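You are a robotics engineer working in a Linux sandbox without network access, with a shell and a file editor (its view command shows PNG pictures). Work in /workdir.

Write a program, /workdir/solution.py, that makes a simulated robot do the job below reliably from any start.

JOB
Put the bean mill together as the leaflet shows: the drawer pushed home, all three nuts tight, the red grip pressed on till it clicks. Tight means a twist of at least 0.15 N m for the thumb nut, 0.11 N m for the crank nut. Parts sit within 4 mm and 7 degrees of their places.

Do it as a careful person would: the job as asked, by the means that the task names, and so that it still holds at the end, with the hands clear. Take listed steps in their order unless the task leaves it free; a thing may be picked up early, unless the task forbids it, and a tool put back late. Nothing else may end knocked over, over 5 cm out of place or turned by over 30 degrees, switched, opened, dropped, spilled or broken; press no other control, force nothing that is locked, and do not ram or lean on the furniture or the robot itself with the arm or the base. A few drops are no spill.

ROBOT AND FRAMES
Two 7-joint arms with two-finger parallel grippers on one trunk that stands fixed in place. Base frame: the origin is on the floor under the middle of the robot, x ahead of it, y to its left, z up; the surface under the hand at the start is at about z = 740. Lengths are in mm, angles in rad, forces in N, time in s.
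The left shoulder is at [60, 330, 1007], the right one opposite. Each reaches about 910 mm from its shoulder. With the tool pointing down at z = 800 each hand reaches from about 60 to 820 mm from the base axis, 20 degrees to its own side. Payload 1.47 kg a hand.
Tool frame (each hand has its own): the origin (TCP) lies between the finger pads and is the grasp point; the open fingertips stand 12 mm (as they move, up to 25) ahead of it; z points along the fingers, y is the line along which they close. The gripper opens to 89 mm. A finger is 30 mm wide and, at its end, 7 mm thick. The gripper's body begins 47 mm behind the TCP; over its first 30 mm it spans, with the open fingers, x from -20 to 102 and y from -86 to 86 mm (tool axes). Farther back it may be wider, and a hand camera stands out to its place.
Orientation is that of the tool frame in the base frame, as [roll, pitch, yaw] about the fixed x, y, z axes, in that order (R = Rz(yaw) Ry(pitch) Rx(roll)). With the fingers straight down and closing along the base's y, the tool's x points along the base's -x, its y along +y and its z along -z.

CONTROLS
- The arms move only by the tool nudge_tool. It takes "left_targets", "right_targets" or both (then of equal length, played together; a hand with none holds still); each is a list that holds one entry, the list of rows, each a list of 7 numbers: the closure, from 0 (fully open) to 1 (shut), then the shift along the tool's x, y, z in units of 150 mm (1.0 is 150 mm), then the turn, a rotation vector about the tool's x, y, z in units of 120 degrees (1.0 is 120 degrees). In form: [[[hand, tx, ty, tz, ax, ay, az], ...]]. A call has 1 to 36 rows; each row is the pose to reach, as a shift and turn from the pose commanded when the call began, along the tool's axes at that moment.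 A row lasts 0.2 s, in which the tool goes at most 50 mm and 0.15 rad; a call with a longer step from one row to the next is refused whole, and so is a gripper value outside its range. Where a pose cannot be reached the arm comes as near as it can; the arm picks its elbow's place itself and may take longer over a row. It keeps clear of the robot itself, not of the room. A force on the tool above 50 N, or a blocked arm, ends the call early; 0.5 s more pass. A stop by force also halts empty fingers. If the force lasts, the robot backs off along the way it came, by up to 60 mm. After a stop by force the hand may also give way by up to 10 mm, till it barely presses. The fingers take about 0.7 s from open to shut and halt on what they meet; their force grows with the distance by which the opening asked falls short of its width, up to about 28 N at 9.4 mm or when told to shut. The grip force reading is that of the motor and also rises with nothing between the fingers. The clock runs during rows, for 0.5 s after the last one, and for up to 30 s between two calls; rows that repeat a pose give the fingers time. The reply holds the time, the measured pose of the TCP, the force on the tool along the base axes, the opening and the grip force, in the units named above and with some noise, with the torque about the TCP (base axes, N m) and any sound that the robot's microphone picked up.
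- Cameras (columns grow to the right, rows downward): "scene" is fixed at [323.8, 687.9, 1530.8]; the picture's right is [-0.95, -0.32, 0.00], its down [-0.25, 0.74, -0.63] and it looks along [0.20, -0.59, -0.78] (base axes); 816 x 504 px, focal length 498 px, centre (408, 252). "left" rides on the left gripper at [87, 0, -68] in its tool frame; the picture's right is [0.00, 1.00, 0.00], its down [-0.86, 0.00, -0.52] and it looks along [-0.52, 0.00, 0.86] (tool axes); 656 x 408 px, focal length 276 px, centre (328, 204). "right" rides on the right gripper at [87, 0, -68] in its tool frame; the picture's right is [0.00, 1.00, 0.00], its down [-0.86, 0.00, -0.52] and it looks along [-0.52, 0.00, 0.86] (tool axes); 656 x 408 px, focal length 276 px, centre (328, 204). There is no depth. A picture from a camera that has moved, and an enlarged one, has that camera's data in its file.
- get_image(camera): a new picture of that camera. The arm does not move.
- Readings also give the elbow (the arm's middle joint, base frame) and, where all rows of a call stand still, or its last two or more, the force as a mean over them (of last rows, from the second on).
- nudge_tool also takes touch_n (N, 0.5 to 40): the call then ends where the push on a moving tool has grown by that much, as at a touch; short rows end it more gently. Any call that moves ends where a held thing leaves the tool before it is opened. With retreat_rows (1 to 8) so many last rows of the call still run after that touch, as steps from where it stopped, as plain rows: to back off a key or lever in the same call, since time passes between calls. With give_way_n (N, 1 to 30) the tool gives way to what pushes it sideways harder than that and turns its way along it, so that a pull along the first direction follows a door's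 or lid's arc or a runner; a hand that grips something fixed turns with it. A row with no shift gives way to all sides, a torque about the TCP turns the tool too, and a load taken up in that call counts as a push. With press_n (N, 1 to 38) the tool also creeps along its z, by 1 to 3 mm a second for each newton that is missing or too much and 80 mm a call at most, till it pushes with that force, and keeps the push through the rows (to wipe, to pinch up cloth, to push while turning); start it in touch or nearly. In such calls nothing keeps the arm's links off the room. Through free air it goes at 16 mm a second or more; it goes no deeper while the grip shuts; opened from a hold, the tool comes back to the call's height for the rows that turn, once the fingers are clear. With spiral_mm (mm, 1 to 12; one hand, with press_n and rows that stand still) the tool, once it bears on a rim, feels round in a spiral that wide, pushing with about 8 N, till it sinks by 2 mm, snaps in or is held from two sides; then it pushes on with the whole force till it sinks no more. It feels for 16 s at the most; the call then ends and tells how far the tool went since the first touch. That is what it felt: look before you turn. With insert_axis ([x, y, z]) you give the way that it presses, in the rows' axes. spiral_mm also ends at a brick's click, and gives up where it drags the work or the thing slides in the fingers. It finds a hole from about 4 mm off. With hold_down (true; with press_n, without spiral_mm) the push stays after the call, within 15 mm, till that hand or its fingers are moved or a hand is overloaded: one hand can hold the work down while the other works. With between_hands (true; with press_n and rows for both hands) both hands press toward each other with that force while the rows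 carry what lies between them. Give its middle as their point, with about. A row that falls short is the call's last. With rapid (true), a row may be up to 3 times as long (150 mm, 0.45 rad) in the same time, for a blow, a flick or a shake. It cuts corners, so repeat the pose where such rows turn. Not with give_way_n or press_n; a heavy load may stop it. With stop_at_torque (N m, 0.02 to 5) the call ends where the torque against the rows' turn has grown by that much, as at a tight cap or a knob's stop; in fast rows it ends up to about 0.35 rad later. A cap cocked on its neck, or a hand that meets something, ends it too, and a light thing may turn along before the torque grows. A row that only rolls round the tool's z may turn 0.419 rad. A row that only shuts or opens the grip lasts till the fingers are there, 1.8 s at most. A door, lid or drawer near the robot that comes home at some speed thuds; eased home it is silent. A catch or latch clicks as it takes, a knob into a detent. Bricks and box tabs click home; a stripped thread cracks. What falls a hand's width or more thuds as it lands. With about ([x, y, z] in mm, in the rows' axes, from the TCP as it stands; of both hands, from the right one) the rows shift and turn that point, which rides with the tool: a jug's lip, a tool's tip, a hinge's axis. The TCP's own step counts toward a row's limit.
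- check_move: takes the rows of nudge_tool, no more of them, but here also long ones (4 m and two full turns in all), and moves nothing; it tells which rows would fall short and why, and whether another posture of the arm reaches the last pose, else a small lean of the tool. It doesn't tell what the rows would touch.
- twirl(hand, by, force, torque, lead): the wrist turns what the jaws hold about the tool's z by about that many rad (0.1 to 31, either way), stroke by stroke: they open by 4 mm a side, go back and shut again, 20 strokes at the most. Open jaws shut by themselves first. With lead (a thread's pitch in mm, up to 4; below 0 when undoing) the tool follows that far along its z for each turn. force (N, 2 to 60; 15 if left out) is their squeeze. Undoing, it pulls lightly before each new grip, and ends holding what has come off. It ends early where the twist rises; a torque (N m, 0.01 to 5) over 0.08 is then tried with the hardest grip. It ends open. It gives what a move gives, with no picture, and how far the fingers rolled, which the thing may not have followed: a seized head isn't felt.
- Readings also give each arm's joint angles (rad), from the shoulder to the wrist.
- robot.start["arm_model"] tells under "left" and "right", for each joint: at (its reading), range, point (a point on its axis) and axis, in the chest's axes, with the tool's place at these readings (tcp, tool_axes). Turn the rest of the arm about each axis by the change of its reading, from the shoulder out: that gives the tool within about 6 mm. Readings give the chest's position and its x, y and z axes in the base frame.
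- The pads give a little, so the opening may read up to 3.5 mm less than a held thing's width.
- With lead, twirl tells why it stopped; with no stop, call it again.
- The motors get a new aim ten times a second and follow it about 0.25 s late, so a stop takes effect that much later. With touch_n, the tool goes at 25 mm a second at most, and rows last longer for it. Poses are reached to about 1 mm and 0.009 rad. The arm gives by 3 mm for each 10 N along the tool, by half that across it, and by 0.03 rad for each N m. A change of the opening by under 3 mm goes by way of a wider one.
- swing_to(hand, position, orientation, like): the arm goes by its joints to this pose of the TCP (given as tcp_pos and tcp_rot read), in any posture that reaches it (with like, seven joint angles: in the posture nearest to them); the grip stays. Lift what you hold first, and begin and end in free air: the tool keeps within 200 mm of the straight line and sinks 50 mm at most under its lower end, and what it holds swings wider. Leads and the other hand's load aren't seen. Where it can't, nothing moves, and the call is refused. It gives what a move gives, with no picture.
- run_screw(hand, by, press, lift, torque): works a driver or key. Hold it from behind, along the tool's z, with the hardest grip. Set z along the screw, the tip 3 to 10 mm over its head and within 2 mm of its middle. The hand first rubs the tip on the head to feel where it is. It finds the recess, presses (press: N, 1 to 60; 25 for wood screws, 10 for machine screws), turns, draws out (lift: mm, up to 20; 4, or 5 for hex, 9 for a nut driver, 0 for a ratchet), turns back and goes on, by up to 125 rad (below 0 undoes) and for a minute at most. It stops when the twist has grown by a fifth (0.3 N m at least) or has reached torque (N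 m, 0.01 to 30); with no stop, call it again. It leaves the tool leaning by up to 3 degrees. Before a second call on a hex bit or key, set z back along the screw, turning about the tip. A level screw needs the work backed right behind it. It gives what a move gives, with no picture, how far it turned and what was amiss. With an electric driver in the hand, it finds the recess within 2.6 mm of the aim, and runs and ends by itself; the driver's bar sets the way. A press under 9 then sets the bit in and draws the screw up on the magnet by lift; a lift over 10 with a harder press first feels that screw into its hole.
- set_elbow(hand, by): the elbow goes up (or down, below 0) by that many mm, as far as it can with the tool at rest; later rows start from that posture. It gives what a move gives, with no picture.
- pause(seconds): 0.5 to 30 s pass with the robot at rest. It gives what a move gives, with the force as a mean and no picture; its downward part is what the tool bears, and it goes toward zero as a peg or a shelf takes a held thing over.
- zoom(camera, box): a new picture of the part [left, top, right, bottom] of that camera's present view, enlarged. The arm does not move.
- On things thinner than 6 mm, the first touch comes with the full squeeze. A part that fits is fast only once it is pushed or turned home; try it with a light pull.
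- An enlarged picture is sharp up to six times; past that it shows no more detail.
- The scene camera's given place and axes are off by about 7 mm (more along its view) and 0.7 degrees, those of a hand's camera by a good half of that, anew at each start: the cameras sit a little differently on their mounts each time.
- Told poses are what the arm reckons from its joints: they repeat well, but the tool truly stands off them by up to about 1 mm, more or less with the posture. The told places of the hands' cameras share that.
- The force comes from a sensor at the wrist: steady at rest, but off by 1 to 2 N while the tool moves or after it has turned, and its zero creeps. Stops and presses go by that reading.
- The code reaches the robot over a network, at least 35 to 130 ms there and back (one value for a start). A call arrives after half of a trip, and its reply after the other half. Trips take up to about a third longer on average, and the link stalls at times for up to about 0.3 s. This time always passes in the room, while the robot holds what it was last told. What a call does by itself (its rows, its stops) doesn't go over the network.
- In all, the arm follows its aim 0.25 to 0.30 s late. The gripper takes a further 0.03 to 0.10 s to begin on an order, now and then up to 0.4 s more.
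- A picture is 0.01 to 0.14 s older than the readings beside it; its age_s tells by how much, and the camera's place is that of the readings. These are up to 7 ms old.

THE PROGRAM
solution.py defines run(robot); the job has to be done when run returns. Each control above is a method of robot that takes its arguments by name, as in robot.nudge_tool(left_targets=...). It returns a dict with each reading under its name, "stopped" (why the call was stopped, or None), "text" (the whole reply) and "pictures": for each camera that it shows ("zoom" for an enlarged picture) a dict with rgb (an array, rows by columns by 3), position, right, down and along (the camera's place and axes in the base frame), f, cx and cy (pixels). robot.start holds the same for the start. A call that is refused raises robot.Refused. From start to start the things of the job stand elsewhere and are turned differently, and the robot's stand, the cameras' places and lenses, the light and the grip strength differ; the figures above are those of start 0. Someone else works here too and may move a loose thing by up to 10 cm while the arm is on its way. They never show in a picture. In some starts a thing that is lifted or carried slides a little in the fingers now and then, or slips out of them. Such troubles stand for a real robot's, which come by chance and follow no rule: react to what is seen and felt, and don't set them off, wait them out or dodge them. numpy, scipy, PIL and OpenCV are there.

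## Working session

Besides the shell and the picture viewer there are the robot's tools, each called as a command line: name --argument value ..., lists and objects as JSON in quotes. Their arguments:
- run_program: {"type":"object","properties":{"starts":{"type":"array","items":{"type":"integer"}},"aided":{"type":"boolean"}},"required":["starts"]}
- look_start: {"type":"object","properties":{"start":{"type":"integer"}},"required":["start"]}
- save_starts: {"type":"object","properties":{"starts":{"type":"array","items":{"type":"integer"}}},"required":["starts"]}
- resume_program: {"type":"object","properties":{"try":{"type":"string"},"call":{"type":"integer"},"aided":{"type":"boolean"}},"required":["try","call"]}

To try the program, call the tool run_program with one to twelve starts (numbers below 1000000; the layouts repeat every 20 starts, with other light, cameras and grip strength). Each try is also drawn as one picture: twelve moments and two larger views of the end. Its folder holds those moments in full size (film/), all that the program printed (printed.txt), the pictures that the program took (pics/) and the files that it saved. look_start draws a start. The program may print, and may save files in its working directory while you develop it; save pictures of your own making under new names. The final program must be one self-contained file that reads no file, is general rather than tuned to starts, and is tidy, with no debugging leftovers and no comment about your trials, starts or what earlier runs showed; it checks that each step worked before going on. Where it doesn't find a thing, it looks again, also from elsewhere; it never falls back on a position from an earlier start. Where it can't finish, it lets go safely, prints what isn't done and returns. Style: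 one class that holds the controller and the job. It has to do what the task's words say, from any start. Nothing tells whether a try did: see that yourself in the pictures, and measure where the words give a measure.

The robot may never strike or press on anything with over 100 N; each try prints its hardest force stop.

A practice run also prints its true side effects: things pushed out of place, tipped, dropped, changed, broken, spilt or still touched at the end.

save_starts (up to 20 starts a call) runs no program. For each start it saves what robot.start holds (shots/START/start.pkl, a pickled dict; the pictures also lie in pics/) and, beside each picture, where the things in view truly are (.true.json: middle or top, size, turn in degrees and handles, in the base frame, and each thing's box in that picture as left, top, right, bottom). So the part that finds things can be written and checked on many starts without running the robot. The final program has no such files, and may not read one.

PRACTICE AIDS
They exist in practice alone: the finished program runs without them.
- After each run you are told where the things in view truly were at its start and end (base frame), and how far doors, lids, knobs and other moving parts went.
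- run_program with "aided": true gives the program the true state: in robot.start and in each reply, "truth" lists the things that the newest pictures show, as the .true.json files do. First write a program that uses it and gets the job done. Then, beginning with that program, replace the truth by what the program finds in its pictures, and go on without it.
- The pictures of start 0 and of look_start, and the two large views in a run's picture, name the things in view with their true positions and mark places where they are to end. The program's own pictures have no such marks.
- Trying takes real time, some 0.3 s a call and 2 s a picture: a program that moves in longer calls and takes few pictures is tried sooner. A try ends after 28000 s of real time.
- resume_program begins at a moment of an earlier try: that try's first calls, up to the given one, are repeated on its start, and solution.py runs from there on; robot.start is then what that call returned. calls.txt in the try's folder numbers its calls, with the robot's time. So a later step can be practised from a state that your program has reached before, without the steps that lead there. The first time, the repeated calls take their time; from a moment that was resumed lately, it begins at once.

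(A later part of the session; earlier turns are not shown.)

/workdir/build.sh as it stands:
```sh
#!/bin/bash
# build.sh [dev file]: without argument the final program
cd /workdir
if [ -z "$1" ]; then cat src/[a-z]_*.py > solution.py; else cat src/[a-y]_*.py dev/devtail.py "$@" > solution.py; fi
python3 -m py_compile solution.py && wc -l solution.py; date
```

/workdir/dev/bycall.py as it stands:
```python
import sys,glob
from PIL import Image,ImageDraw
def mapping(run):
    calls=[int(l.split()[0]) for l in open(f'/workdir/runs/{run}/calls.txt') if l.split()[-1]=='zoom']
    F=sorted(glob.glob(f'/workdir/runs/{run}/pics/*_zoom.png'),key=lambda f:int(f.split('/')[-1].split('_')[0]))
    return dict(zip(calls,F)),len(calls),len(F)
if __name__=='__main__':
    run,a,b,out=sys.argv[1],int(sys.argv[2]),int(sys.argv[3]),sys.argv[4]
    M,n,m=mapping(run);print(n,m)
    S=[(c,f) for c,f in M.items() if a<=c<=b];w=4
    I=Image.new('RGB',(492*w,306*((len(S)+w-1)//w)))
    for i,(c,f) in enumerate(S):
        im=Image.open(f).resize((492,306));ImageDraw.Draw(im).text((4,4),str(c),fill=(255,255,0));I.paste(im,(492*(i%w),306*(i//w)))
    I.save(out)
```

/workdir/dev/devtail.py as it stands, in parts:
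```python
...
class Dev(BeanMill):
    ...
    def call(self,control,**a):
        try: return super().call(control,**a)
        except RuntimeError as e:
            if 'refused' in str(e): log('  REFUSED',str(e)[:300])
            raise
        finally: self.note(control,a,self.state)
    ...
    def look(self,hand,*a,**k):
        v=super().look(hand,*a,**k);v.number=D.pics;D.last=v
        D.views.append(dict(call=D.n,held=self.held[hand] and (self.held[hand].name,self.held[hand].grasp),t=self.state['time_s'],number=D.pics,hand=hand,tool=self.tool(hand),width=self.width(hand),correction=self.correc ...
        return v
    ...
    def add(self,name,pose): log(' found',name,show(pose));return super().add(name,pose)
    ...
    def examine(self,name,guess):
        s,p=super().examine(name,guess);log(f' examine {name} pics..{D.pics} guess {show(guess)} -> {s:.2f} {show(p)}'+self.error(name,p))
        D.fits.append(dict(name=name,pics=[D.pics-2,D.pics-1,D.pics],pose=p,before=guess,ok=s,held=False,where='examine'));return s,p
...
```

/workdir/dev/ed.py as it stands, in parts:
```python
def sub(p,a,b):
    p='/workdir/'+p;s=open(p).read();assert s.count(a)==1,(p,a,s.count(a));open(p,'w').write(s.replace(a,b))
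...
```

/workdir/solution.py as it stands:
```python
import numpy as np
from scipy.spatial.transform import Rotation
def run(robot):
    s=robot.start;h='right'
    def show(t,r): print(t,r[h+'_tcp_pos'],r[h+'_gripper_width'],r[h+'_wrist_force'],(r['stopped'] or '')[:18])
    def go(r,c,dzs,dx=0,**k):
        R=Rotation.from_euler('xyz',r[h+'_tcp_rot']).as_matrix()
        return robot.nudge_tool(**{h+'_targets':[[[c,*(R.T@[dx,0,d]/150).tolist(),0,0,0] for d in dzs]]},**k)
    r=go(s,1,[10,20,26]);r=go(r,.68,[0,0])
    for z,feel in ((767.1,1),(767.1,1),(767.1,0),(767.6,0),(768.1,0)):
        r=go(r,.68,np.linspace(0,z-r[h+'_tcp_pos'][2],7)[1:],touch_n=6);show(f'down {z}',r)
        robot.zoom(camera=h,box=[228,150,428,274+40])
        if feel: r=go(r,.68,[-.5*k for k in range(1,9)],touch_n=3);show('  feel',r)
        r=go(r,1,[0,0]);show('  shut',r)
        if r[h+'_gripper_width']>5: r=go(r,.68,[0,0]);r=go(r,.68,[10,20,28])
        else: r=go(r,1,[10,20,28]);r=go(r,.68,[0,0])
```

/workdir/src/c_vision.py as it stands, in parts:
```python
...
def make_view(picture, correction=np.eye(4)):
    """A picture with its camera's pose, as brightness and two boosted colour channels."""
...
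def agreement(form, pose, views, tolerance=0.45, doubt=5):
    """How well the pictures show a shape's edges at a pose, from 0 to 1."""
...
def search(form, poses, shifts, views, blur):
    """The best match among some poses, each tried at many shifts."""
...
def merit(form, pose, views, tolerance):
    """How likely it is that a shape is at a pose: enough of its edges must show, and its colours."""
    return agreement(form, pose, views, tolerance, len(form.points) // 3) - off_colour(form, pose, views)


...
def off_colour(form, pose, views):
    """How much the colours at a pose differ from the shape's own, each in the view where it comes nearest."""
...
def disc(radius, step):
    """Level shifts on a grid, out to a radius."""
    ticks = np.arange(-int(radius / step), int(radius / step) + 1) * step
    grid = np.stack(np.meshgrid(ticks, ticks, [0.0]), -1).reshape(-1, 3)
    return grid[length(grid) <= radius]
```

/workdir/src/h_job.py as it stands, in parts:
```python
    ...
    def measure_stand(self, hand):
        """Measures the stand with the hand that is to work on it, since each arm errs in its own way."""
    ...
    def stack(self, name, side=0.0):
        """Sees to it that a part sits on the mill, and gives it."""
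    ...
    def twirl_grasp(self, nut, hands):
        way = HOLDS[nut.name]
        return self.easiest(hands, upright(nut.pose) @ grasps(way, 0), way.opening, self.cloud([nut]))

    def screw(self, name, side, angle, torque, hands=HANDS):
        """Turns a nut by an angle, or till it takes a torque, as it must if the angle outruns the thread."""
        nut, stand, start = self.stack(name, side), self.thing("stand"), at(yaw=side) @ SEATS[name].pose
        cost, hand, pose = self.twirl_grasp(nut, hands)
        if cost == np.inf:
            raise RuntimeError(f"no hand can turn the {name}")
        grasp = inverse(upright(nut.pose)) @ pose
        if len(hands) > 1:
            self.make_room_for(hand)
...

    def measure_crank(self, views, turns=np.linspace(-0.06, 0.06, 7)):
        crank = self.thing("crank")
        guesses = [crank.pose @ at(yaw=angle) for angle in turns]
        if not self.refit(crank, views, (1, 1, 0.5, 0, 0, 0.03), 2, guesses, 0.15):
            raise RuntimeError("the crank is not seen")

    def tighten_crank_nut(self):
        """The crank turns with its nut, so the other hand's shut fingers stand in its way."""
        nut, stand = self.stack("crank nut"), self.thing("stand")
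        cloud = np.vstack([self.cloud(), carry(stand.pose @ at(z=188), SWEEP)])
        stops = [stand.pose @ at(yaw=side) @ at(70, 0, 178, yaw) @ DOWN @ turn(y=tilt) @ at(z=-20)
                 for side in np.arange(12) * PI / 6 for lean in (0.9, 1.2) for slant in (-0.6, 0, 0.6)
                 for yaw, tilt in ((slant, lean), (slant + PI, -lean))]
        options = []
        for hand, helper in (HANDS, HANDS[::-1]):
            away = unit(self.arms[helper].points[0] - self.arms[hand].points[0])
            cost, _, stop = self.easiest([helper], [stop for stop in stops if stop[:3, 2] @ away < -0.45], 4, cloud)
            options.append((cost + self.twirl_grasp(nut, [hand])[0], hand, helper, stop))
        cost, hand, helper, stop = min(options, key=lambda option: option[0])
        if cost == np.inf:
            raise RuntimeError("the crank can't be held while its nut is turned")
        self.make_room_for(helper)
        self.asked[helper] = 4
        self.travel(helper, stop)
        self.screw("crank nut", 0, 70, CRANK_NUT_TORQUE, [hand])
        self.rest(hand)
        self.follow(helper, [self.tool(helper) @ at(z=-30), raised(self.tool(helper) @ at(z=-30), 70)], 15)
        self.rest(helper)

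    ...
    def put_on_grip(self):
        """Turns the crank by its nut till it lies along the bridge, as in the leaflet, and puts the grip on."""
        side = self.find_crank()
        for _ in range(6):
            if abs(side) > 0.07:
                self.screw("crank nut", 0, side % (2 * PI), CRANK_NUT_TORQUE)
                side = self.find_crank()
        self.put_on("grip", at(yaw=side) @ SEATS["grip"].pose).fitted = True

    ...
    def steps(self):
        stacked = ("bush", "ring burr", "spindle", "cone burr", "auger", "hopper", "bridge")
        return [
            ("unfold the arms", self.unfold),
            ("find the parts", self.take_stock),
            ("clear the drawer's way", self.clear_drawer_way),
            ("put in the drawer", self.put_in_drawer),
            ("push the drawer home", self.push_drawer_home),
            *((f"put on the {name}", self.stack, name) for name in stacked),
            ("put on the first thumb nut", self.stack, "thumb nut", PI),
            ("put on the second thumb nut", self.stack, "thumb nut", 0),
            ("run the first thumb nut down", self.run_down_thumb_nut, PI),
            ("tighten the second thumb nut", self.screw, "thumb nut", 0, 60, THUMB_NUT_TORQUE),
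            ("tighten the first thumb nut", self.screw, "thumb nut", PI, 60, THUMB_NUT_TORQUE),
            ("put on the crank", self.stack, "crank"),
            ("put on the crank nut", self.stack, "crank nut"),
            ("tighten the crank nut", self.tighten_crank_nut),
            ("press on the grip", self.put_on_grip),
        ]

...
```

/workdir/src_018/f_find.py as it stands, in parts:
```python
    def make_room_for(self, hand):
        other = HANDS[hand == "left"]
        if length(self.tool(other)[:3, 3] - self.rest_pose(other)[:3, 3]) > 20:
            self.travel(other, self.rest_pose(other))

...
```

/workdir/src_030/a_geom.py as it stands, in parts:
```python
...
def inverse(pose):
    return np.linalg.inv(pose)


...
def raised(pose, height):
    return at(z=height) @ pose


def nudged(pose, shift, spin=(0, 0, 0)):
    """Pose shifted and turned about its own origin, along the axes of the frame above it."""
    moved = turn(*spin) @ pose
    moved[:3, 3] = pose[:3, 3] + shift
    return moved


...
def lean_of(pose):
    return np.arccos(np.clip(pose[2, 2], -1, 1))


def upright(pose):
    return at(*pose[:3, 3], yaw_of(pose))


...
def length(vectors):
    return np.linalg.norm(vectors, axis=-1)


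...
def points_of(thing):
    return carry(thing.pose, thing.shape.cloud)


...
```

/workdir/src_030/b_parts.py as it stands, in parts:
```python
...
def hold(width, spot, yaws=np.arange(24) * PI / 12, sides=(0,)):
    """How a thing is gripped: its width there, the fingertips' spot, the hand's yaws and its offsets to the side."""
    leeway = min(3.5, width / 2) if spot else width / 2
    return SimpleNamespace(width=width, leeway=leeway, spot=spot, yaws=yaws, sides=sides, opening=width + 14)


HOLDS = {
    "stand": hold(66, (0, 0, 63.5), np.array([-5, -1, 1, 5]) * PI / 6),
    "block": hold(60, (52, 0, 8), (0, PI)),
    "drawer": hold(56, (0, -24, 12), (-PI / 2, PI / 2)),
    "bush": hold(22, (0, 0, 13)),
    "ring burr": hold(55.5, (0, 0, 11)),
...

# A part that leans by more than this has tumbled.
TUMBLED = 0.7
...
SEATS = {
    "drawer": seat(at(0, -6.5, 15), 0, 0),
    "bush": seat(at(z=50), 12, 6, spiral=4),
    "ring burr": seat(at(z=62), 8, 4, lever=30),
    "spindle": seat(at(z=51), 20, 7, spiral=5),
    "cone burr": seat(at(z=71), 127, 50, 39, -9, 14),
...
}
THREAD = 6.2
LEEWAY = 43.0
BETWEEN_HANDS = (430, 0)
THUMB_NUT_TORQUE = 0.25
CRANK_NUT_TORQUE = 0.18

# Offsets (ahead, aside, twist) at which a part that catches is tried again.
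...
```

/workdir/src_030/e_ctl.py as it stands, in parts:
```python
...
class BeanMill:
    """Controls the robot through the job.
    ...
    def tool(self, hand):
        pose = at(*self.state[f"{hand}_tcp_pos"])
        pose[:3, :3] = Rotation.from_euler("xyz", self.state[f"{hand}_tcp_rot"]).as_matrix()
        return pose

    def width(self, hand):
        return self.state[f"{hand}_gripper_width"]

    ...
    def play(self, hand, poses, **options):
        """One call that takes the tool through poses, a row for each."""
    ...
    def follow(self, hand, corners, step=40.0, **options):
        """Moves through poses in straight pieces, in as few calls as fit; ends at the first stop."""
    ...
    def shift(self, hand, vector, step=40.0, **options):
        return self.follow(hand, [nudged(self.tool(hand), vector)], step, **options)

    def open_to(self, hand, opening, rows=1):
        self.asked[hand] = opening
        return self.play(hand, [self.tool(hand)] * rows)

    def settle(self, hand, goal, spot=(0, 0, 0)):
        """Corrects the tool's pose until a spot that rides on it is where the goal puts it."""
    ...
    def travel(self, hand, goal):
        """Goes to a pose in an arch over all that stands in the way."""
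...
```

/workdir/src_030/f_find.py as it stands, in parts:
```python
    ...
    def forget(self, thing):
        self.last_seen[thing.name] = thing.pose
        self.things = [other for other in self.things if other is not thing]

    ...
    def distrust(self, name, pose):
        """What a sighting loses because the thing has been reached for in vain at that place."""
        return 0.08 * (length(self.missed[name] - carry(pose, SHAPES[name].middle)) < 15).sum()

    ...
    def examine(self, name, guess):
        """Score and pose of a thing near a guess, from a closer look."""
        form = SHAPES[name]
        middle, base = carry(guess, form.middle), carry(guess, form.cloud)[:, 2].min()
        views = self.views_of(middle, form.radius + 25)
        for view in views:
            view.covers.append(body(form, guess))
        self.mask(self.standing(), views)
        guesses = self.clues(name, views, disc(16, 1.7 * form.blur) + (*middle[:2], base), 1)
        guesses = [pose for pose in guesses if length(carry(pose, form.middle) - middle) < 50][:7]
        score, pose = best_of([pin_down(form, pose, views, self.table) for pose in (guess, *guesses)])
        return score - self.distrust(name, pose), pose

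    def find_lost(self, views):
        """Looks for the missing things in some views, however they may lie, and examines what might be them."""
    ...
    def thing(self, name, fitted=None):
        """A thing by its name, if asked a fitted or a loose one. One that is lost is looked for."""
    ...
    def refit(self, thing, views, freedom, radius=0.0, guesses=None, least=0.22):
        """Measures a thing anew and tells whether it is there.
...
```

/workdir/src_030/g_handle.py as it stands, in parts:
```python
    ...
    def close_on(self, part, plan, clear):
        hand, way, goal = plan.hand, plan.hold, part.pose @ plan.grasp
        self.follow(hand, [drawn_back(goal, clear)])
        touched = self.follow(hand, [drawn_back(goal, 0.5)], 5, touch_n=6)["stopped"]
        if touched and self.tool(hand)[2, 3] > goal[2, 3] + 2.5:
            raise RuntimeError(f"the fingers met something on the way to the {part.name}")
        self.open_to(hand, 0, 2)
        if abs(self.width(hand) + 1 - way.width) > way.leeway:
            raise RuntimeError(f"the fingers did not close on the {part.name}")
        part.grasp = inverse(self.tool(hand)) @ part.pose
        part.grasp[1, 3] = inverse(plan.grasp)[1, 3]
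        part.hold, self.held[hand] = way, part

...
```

resume_program --try "031_start119" --call 298

```text
start 119: the program ran to its end; ended at 967 s after 29 calls; force stops 0; side effects: none; picture: runs/035_start119/film.png
truly, at the start (base frame, mm): mill stand middle [554.0, 101.0, 823.0], turned -85.0 degrees; meal drawer middle [428.0, 92.0, 756.0], turned -176.0 degrees; bearing bush middle [703.0, 129.0, 750.0], turned -46.0 degrees; mill spindle middle [591.0, -43.0, 817.0], turned -73.0 degrees; cone burr middle [542.0, 237.0, 754.0], turned 158.0 degrees; ring burr middle [442.0, 303.0, 753.0], turned 81.0 degrees; feed auger middle [683.0, 280.0, 756.0], turned -124.0 degrees; bean hopper middle [859.0, 356.0, 769.0], turned -132.0 degrees; bearing bridge middle [466.0, -119.0, 755.0], turned 84.0 degrees; mill crank middle [683.0, -70.0, 752.0], turned -90.0 degrees; thumb nut middle [569.0, -236.0, 747.0], turned 35.0 degrees; thumb nut middle [631.0, -276.0, 747.0], turned 30.0 degrees; crank nut middle [526.0, -172.0, 748.0], turned 179.0 degrees; crank grip middle [750.0, -281.0, 757.0], turned 148.0 degrees; spindle block middle [598.0, -66.0, 752.0], turned -73.0 degrees; chilli dish middle [453.0, 490.0, 750.0], turned 90.0 degrees
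truly, at the end (base frame, mm): mill stand middle [554.0, 101.0, 823.0], turned -84.0 degrees; meal drawer middle [549.0, 100.0, 771.0], turned -84.0 degrees; bean hopper middle [565.0, 102.0, 851.0], turned -101.0 degrees; bearing bridge middle [565.0, 101.0, 895.0], turned 96.0 degrees; mill crank middle [677.0, -70.0, 752.0], turned -90.0 degrees; thumb nut middle [557.0, 169.0, 898.0], turned 96.0 degrees; crank nut middle [526.0, -172.0, 748.0], turned 179.0 degrees; spindle block middle [598.0, -65.0, 752.0], turned -74.0 degrees; mill leaflet middle [845.0, 37.0, 873.0], turned -91.0 degrees; chilli dish middle [453.0, 490.0, 750.0], turned 90.0 degrees; sauce pot lid middle [453.0, 564.0, 745.0], turned 90.0 degrees; sauce pot lid middle [453.0, 640.0, 745.0], turned 90.0 degrees; parcel tin middle [568.0, 580.0, 758.0], turned -91.0 degrees; sauce pot middle [453.0, 718.0, 751.0], turned 90.0 degrees
down 767.1 [678.6, -62.7, 767.4] 27.9 [-0.2, 0.2, 0.1] 
  feel [678.7, -62.6, 764.0] 27.9 [0.0, 0.0, 1.1] 
  shut [678.3, -62.6, 764.4] 14.7 [-0.6, -0.2, 2.6] 
down 767.1 [678.1, -62.2, 767.6] 28.8 [0.1, -0.2, 0.2] 
  feel [678.1, -62.1, 764.0] 28.8 [0.0, -0.2, 1.0] 
  shut [678.3, -62.2, 764.2] 14.7 [-0.2, 1.4, 2.4] 
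down 767.1 [678.0, -62.6, 767.8] 27.9 [-0.1, 0.0, 0.1] 
  shut [678.4, -62.0, 769.2] 0.0 [0.0, 0.6, 2.8] 
down 767.6 [675.9, -63.9, 768.7] 27.9 [0.0, -0.2, 0.4] 
  shut [676.4, -63.6, 769.2] 0.0 [-0.7, -0.6, 2.7] 
down 768.1 [676.0, -63.9, 767.8] 27.9 [-0.4, 0.0, -0.1] 
  shut [676.6, -63.7, 769.3] 0.0 [0.3, 0.2, 2.8]
```

```bash
cd /workdir; ./build.sh; cat > dev/inplace.py <<'E'
import sys,json,re;sys.path.insert(0,'/workdir');sys.path.insert(0,'/workdir/dev')
from solution import *
from bycall import mapping
from PIL import Image
np.set_printoptions(suppress=True,precision=2)
def pic(f):
    d=json.load(open(f[:-4]+'.json'));d['rgb']=np.array(Image.open(f).convert('RGB'));return d
def case(run,calls,hand,stand,name,side,sunk,others,cal):
    M=mapping(run)[0]
    m=BeanMill.__new__(BeanMill);m.held={h:None for h in HANDS};m.table=740.;m.missed={n:np.empty((0,3)) for n in SHAPES};m.last_seen={};m.things=[]
    mount=np.eye(4);mount[:3,:3]=Rotation.from_matrix(np.array([[0,1,0],[-.856,0,-.517],[-.517,0,.856]]).T).as_matrix();mount[:3,3]=87,0,-68
    views=[make_view(pic(M[c])) for c in calls]
    S=at(*stand[:2],740,np.radians(stand[2]))@at(0,10)
    m.add('stand',S)
    for n,p in others: m.add(n,S@p).fitted=True
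    for v in views: v.hand=hand;v.covers=list(m.things)
    form=SHAPES[name];guess=raised(S@at(yaw=side)@SEATS[name].pose,-sunk)
    g=search(form,[raised(guess,z) for z in range(-6,7)],disc(10,.6),views,.6);g=fit(form,g,views,(2,2,2,0,0,0))
    print(name,'offset',(g-guess)[:3,3],'agreement',agreement(form,g,views,.6),'merit',merit(form,g,views,.6),'colour',off_colour(form,g,views))
    for t in m.things: t.pose=nudged(t.pose,(g-guess)[:3,3])
    m.last_seen[name]=g;m.views_of=lambda *a:views
    s,p=m.examine(name,g);print(' examine',s,(p-g)[:3,3],lean_of(p),'after mask',agreement(form,g,views,.6),merit(form,g,views,.6))
P=lambda *ns:[(n,SEATS[n].pose) for n in ns]
base=P('drawer','bush','ring burr','spindle','cone burr','auger','hopper','bridge')+[('thumb nut',at(-POST,0,150))]
case('031_start121',(314,316,318),'left',(539,117,-84),'thumb nut',0,6,base,0)
case('031_start122',(414,416,418),'left',(456,97,-1),'crank nut',0,6,base+[('thumb nut',at(POST,0,150)),('crank',at(0,0,172.2,1.5))],0)
E
OMP_NUM_THREADS=1 python3 dev/inplace.py
```

```text
1980 solution.py
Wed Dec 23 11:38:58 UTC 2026
thumb nut offset [-1.03 -2.09 -1.13] agreement 0.37535785260984944 merit 0.32128751475999634 colour 0.0
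 examine 0.19302830840380422 [-0.08 -0.06 -0.05] 3.332000937312528e-08 after mask 0.20904792841927514 0.18136211832152085
crank nut offset [ 1.94  4.8  -3.25] agreement 0.4005369792173619 merit 0.34652265629385876 colour 0.0
 examine 0.2465615597747266 [-0.07  0.02  0.02] 2.9802322387695312e-08 after mask 0.2741750588942518 0.23817227338288544
```

```bash
cd /workdir && for d in runs/02[0-9]_* runs/030_*; do [ -f $d/log.txt ] && grep -h "examine" $d/log.txt | sed -e 's/  */ /g' -e 's/\[ /[/g' -e 's/ \]/]/g' | awk -v d=${d#runs/} '{print d, $0}'; done | python3 -c "
import sys,re
for l in sys.stdin:
    m=re.search(r'(\S+) +examine (.*) pics.*-> (\S+) \[(\S+) (\S+) (\S+)\] yaw \S+ lean (\S+)(.*)',l)
    if m and float(m[6])>785: print(m[1],m[2],m[3],m[4],m[5],m[6],'lean',m[7],m[8][:50])
"
```

```text
020_start80 hopper 0.40 565.5 97.3 822.3 lean 0.2  ERR [-0.4 -0.6 0.3] yaw -0 truetilt 0
020_start86 bridge 0.37 559.6 73.3 898.2 lean 177.0  ERR [-0.1 1. -19.8] yaw 0 truetilt 0
020_start86 bridge 0.53 467.3 9.8 786. lean 152.3  ERR [1.2 0.6 0.8] yaw -0 truetilt 153
020_start86 bridge 0.51 432.3 6.7 820.6 lean 90.3  ERR [1.2 -0.3 0.5] yaw 15 truetilt 90
020_start95 bridge 0.35 531. 152.7 904.2 lean 171.8  ERR [-0.7 -1.5 -13.7] yaw -0 truetilt 0
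020_start99 bridge 0.34 564. 102.8 892.4 lean 174.1  ERR [-1.8 -1.5 -20.5] yaw -0 truetilt 4
020_start99 bridge 0.17 562.8 110.2 869.9 lean 94.8  ERR [12.7 8.5 -29.4] yaw -1 truetilt 4
020_start99 bridge 0.18 564.1 91.8 865. lean 96.1  ERR [13.9 -9.9 -34.6] yaw -0 truetilt 4
020_start99 bridge 0.36 564. 101.2 897.9 lean 176.4  ERR [-1.9 -0. -20.1] yaw 1 truetilt 0
020_start99 bridge 0.36 428.5 5.8 819.5 lean 89.7  ERR [-0.2 20.7 -0.4] yaw 54 truetilt 90
020_start99 bridge 0.51 410.5 114.7 819.9 lean 90.2  ERR [-1.2 -0.3 -0.2] yaw 50 truetilt 90
021_start95 thumb nut 0.33 482.9 99.5 811. lean 79.6  ERR [-37.5 43.3 59.3] yaw 0 truetilt 90
027_start95 bridge 0.14 875.7 390.6 802. lean 142.1  ERR [756.3 768.1 775.2] yaw -66 truetilt 0
030_start107 auger 0.14 384.4 -18.1 914. lean 0.4 
030_start107 auger 0.15 384.4 -21.7 925.9 lean 0.4 
030_start107 auger 0.06 425.4 28.5 801.9 lean 0.0 
030_start107 auger -0.06 402.9 52. 805.3 lean 25.0 
030_start107 auger 0.07 426.9 29.3 802. lean 0.0 
030_start107 auger 0.07 426.7 29.2 801.9 lean 0.0 
030_start107 auger -0.06 407.7 41.7 802. lean 0.0 
030_start107 auger 0.13 384.6 -14. 904.9 lean 0.4 
030_start107 auger -0.05 416.4 41.9 801.9 lean 0.0 
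030_start108 crank nut 0.33 400.6 18.3 924. lean 0.0 
030_start109 crank nut 0.06 268.9 -256.4 828.6 lean 17.1 
```

```bash
cd /workdir && python3 - <<'E'
exec(open('/workdir/dev/ed.py').read())
sub('src/f_find.py','''        return score - self.distrust(name, pose), pose

    def find_lost''','''        last = self.last_seen.get(name)
        fell_straight = last is not None and lean_of(pose) < 0.15 and length((pose - last)[:2, 3]) < 10
        return score + 0.09 * fell_straight - self.distrust(name, pose), pose

    def find_lost''')
sub('src/g_handle.py','''        self.open_to(hand, 0, 2)
        if abs(self.width''','''        if way.spot and way.spot[2] < FLAT:
            self.shift(hand, (0, 0, -5), 0.5, touch_n=3)
        self.open_to(hand, 0, 2)
        if abs(self.width''')
sub('src/b_parts.py','''# A part that leans by more than this has tumbled.''','''# For a hold lower than this the fingertips feel for the table, or the pads may ride up over the part.
FLAT = 2.0

# A part that leans by more than this has tumbled.''')
sub('src/b_parts.py','''THREAD = 6.2
LEEWAY = 43.0
BETWEEN_HANDS = (430, 0)
THUMB_NUT_TORQUE = 0.25
CRANK_NUT_TORQUE = 0.18
''','''
# The turns (of 1 mm) that take a nut down its thread, and the twists (N m) that count as tight.
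THREAD = 6.2
TIGHT = {"thumb nut": 0.15, "crank nut": 0.11}

# How far the stand or the block may be slid, and where a part is put down for the other hand.
LEEWAY = 43.0
BETWEEN_HANDS = (430, 0)
''')
s=open('src/h_job.py').read()
a=s.index('    def screw(self');b=s.index('    def measure_crank')
s=s[:a]+'''    def reach_for_nut(self, nut, hands):
        """Puts the open fingers of one of some hands round a nut on its thread, and gives that hand."""
        cost, hand, pose = self.twirl_grasp(nut, hands)
        if cost == np.inf:
            raise RuntimeError(f"no hand can turn the {nut.name}")
        grasp = inverse(upright(nut.pose)) @ pose
        if len(hands) > 1:
            self.make_room_for(hand)
        self.asked[hand] = HOLDS[nut.name].opening
        self.travel(hand, raised(pose, 45))
        self.measure_stand(hand)
        self.refit(nut, [self.look(hand, points_of(nut))], (2, 2, 0, 0, 0, 0), 3)
        goal = upright(nut.pose) @ grasp
        if self.follow(hand, [raised(goal, 20), goal], 5, touch_n=6)["stopped"]:
            raise RuntimeError(f"the fingers met something on the way to the {nut.name}")
        self.settle(hand, goal, (0, 0, 20))
        return hand

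    def twirl(self, hand, angle, torque):
        """Turns what is between the fingers by an angle at most; tells whether it took a torque."""
        while angle > 0.1:
            reply = self.call("twirl", hand=hand, by=min(angle, 30), lead=1, torque=torque)
            self.asked[hand] = self.width(hand)
            if "torque" in (reply["stopped"] or ""):
                return True
            angle -= max(reply["fingers rolled"], 0.5)
        return False

    def turns_left(self, nut, side):
        return THREAD + (nut.pose - self.thing("stand").pose @ at(yaw=side) @ SEATS[nut.name].pose)[2, 3]

    def leave_nut(self, hand, nut, side):
        """Lifts the hand off a nut, and checks from two opposite sides that the nut is down its thread."""
        top, views = self.thing("stand").pose @ at(yaw=side) @ SEATS[nut.name].pose, []
        nut.pose = raised(top, -THREAD)
        self.shift(hand, (0, 0, 45), 15)
        for roll in np.copysign(1.4, self.state[f"{hand}_joint angles"][6]) * np.array([1, -1]):
            angle = np.clip((roll - self.state[f"{hand}_joint angles"][6]) * self.arms[hand].sense, -3, 3)
            self.play(hand, [self.tool(hand) @ at(yaw=angle * min(k / 10, 1)) for k in range(1, 13)])
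            views.append(self.look(hand, points_of(nut), 14))
        if not self.refit(nut, views, (2, 2, 2, 0, 0, 0), 3, [raised(top, z) for z in range(-9, 4)], 0.15):
            self.forget(nut)
            raise RuntimeError(f"the {nut.name} is not seen on its thread")
        if self.turns_left(nut, side) > 3.5:
            raise RuntimeError(f"the {nut.name} has not gone down its thread")

    def turn_nut(self, nut, side, angle):
        hand = self.reach_for_nut(nut, HANDS)
        self.twirl(hand, angle, 1.6 * TIGHT[nut.name])
        self.leave_nut(hand, nut, side)

    def run_down_thumb_nut(self, side):
        """Stops just short of the bridge, which would tip if one nut alone bore on it."""
        nut = self.stack("thumb nut", side)
        turns = self.turns_left(nut, side)
        self.turn_nut(nut, side, 2 * PI * ((turns if turns < 3.5 else THREAD) - 0.5))

    def tighten(self, name, side, hands=HANDS):
        """Aims well above the twist that counts as tight. If the fingers slip before that, a lesser one must hold."""
        nut = self.stack(name, side)
        hand = self.reach_for_nut(nut, hands)
        tight = any(self.twirl(hand, 2 * PI * turns, 1.6 * TIGHT[name]) or self.twirl(hand, 1, margin * TIGHT[name])
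                    for turns, margin in ((max(self.turns_left(nut, side), 0) + 2, 1.25), (3, 1.15), (3, 1.05)))
        self.leave_nut(hand, nut, side)
        if not tight:
            raise RuntimeError(f"the {name} does not get tight")

'''+s[b:]
s=s.replace('self.screw("crank nut", 0, 70, CRANK_NUT_TORQUE, [hand])','self.tighten("crank nut", 0, [hand])')
s=s.replace('self.screw("crank nut", 0, side % (2 * PI), CRANK_NUT_TORQUE)','self.turn_nut(self.stack("crank nut"), 0, side % (2 * PI))')
s=s.replace('self.screw, "thumb nut", 0, 60, THUMB_NUT_TORQUE)','self.tighten, "thumb nut", 0)').replace('self.screw, "thumb nut", PI, 60, THUMB_NUT_TORQUE)','self.tighten, "thumb nut", PI)')
s=s.replace('''    def turns_left(self, nut, side):
        return THREAD + (nut.pose - self.thing("stand").pose @ at(yaw=side) @ SEATS[nut.name].pose)[2, 3]''','''    def turns_left(self, nut):
        return THREAD + (nut.pose - self.thing("stand").pose @ SEATS[nut.name].pose)[2, 3]''').replace('turns_left(nut, side)','turns_left(nut)')
open('src/h_job.py','w').write(s)
E
grep -n -E "screw|unwind|_TORQUE" src/*.py dev/dry*.py dev/drop.py dev/stress.py; ./build.sh; awk 'length>120' solution.py; cat resume.sh; grep -h -E "STEP 1[4-9]|SAVED" runs/030_start108/log.txt | tail -14
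```

```text
2014 solution.py
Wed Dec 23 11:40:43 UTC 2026
#!/bin/bash
# resume.sh run call devfile...
cd /workdir
python3 - "$1" "$2" > /tmp/resume.py <<'E'
import sys,zlib,base64
print('RESUME=',repr(base64.b64encode(zlib.compress(open(f'runs/{sys.argv[1]}/state{sys.argv[2]}.pkl','rb').read())).decode()));print('RESUME_N=',sys.argv[2])
E
shift 2; ./build.sh /tmp/resume.py "$@"
SAVED 292
=== STEP 14 run_down_thumb_nut 3.141592653589793 real 1317
SAVED 305
=== STEP 15 screw thumb nut 0 60 0.25 real 1542
SAVED 320
=== STEP 16 screw thumb nut 3.141592653589793 60 0.25 real 1897
SAVED 333
=== STEP 17 stack crank real 1952
SAVED 368
=== STEP 18 stack crank nut real 2047
SAVED 387
=== STEP 19 tighten_crank_nut real 2091
SAVED 405
SAVED 474
```

```bash
cd /workdir && cat dev/dry.py | head -90; cd dev && OMP_NUM_THREADS=1 timeout 550 python3 dry.py 'range(3)' 2>&1 | tail -20
```

```text
from lib import *
import traceback,lib
lib.in_fingers=lambda f,g,*a:(1,g)
rng=np.random.default_rng(int(sys.argv[2]) if len(sys.argv)>2 else 0)
class Dry(BeanMill):
    notes=None
    def call(self,control,**a):
        r=dict(stopped=None,text='click')
        if control=='swing_to': h=a['hand'];r[h+'_tcp_pos']=a['position'];r[h+'_tcp_rot']=a['orientation'];r[h+'_joint angles']=a['like']
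        if control=='twirl':
            r['fingers rolled']=a['by'];r['stopped']='torque' if a['by']>=30 and 'tighten' in self.now else None
            g=cKDTree(self.cloud([t for t in self.things if t.fitted or t.name=='stand'])).query(SWEEP+self.tool(a['hand'])[:3,3]-(0,0,25))[0].min()
            if g<25: self.notes.append(f'SWEEP{g:.0f}')
        if control=='nudge_tool':
            h='left' if 'left_targets' in a else 'right';rows=np.array(a[h+'_targets'][0]);T=self.tool(h)
            P=[T@at(*w[1:4]*150)@turn(*w[4:]*np.radians(120)) for w in rows]
            for p,q in zip([T]+P,P):
                d,s=difference(p,q);assert length(d)<=50 and (length(s)<=.15 or length(np.cross(s,p[:3,2]))<1e-3),(d,s)
            assert 1<=len(rows)<=36
            if self.held[h] and 'touch_n' in a:
                L=self.held[h];low=min(carry(P[-1]@L.grasp,L.shape.cloud)[:,2].min(),hand_bottom(P[-1],self.w))
                if low<740: P=[raised(P[-1],740-low)]
            r[h+'_tcp_pos']=P[-1][:3,3];r[h+'_tcp_rot']=Rotation.from_matrix(P[-1][:3,:3]).as_euler('xyz')
            w=FULLY_OPEN*(1-rows[-1,0]);r[h+'_gripper_width']=w if w>0 else self.w
            J,sl=postures(self.arms[h],P);r[h+'_joint angles']=J[-1];self.t+=.2*len(rows)+.6
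            if self.now!='unfold the arms':
                if sl.min()<-.12: self.notes.append(f'\n [{self.now[-10:]} {h[0]} {sys._getframe(3).f_code.co_name}<{sys._getframe(4).f_code.co_name} slack{sl.min():.2f} n{(sl<-.12).sum()} k{sl.argmin()}/{len(P)} {P[sl.argmin()][:3,3].round()} z{P[sl.argmin()][:2,2].round(1)} {J[sl.argmin()].round(1)}]')
                c=self.cloud([t for t in self.things if t.name==self.target]);g=min(hand_gap(p,r[h+'_gripper_width'],c) for p in P[::2]+P[-1:])
                if g<3 and 'touch_n' not in a and len(rows)>2 and sys._getframe(4).f_code.co_name!='let_go': self.notes.append(f'[{self.now[-10:]} gap{g:.0f}]')
        self.state.update(r);self.clicked=True
        for hand,load in self.held.items():
            if load: load.pose=self.tool(hand)@load.grasp
        return r
    def close_on(self,p,plan,c):
        h,g=plan.hand,plan.grasp;self.w=plan.hold.width
        self.target=p.name;self.notes.append(f'{p.name[:2]+p.name[-1]}:{h[0]}'+(f'{PI-lean_of(g):.2f}' if g[2,2]>-.99 else ''));super().close_on(p,plan,c)
    def set_aside(self,p,*a): q=p.pose;r=super().set_aside(p,*a);self.notes.append(f'ASIDE{length(p.pose[:2,3]-q[:2,3]):.0f}');return r
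    def look(self,h,*a): return self.camera_at(h,self.tool(h))
    def look_around(self,place):
        for n in self.missing():
            p=self.last_seen[n];z=carry(p,SHAPES[n].cloud)[:,2].min()-740;self.notes.append(f'drop{z:.0f}lean{np.degrees(lean_of(p)):.0f}')
            if n in BARS and lean_of(p)<2.7: p=at(*p[:2,3],740,yaw_of(p))@resting(SHAPES[n],UPRIGHT if lean_of(p)<(1 if n=="crank" else .5) else SIDES[n]);z=0
            self.add(n,raised(p,-z))
    def refit(self,*a,**k): return True
    def look_at_load(self,h): return False
    def calibrate(self,h,l): return True
    def recognise(self,v):
        self.ground=np.array([[-1.,0,330]])
        for n,p in self.layout:
            if len(sys.argv)>2 and n in SIDES and rng.random()<.3:
                A=(SIDES[n] if n=='spindle' or rng.random()<.6 else DOWN)
                if n=='spindle': p=self.free_places(SimpleNamespace(shape=SHAPES[n],pose=p),[A],(450,0),np.vstack([carry(q,SHAPES[k].cloud) for k,q in self.layout]))[0][0]
                p=at(*carry(p,SHAPES[n].middle)[:2],740,rng.uniform(0,7) if n!='spindle' else PI*rng.integers(2))@resting(SHAPES[n],A);self.notes.append(f'{n}={np.degrees(lean_of(p)):.0f}')
            if n in self.missing(): self.add(n,p)
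        S=self.thing('stand').pose
        if 'leaflet' in self.missing(): self.add('leaflet',at(S[0,3]+270,S[1,3],740,-PI/2))
    def persist(self,action,*a):
        self.now=[s[0] for s in self.steps() if s[1:]==(action,*a)][0] if action!=self.withdraw else 'withdraw'
        try: action(*a)
        except RuntimeError as e: self.notes.append(f'<<FAIL {e}>>');return False
        return True
    def report(self,t): pass
if __name__=='__main__':
  L=pickle.load(open('layouts.pkl','rb'))
  for s in eval(sys.argv[1]):
    r=SimpleNamespace(start=pickle.load(open(f'../shots/{s}/start.pkl','rb')));m=Dry(r);m.layout=L[s];m.notes=[];m.t=0;m.target='';t0=time.time()
    try: m.assemble()
    except Exception: m.notes.append(traceback.format_exc()[-200:])
    N=[n for k,n in enumerate(m.notes) if not k or n!=m.notes[k-1]]
    print(s,f'{m.t:.0f}s cpu{time.time()-t0:.0f}',' '.join(N),flush=True)
Not done: tighten the first thumb nut; put on the crank; put on the crank nut; tighten the crank nut; press on the grip
0 400s cpu19 tht:l ASIDE85 drr:l buh:r rir:l spe:r cor:l aur:l hor:l0.55 bre:l tht:l <<FAIL the thumb nut does not get tight>>
Not done: tighten the first thumb nut; put on the crank; put on the crank nut; tighten the crank nut; press on the grip
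1 384s cpu18 crt:l ASIDE45 drr:l buh:l rir:l spe:r cor:l aur:l hor:l0.55 bre:l0.55 tht:l <<FAIL the thumb nut does not get tight>>
Not done: tighten the first thumb nut; put on the crank; put on the crank nut; tighten the crank nut; press on the grip
2 410s cpu18 bre:r ASIDE72 drr:l buh:r rir:l spe:r cor:l aur:l0.25 hor:l0.55 bre:l tht:l <<FAIL the thumb nut does not get tight>>
```

```bash
cd /workdir/dev && sed -i "s/a\['by'\]>=30 and/a['by']>=10 and/" dry.py && OMP_NUM_THREADS=1 timeout 550 python3 dry.py 'range(4)' 2>&1 | tail -20; cd .. && ./build.sh dev/none.py && rm -rf src_036 && cp -r src src_036
```

```text
The bean mill is assembled.
0 615s cpu23 tht:l ASIDE85 drr:l buh:r rir:l spe:r cor:l aur:l hor:l0.55 bre:l tht:l crk:l crt:l grp:l
The bean mill is assembled.
1 515s cpu19 crt:l ASIDE45 drr:l buh:l rir:l spe:r cor:l aur:l hor:l0.55 bre:l0.55 tht:l crk:r crt:l grp:r
The bean mill is assembled.
2 535s cpu19 bre:r ASIDE72 drr:l buh:r rir:l spe:r cor:l aur:l0.25 hor:l0.55 bre:l tht:l crk:r crt:l grp:l
The bean mill is assembled.
3 511s cpu17 bre:l ASIDE108 drr:l buh:l rir:l spe:r cor:l aur:l hor:l0.55 bre:l tht:l crk:r crt:r0.25 grp:r
2105 solution.py
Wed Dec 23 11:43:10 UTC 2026
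```

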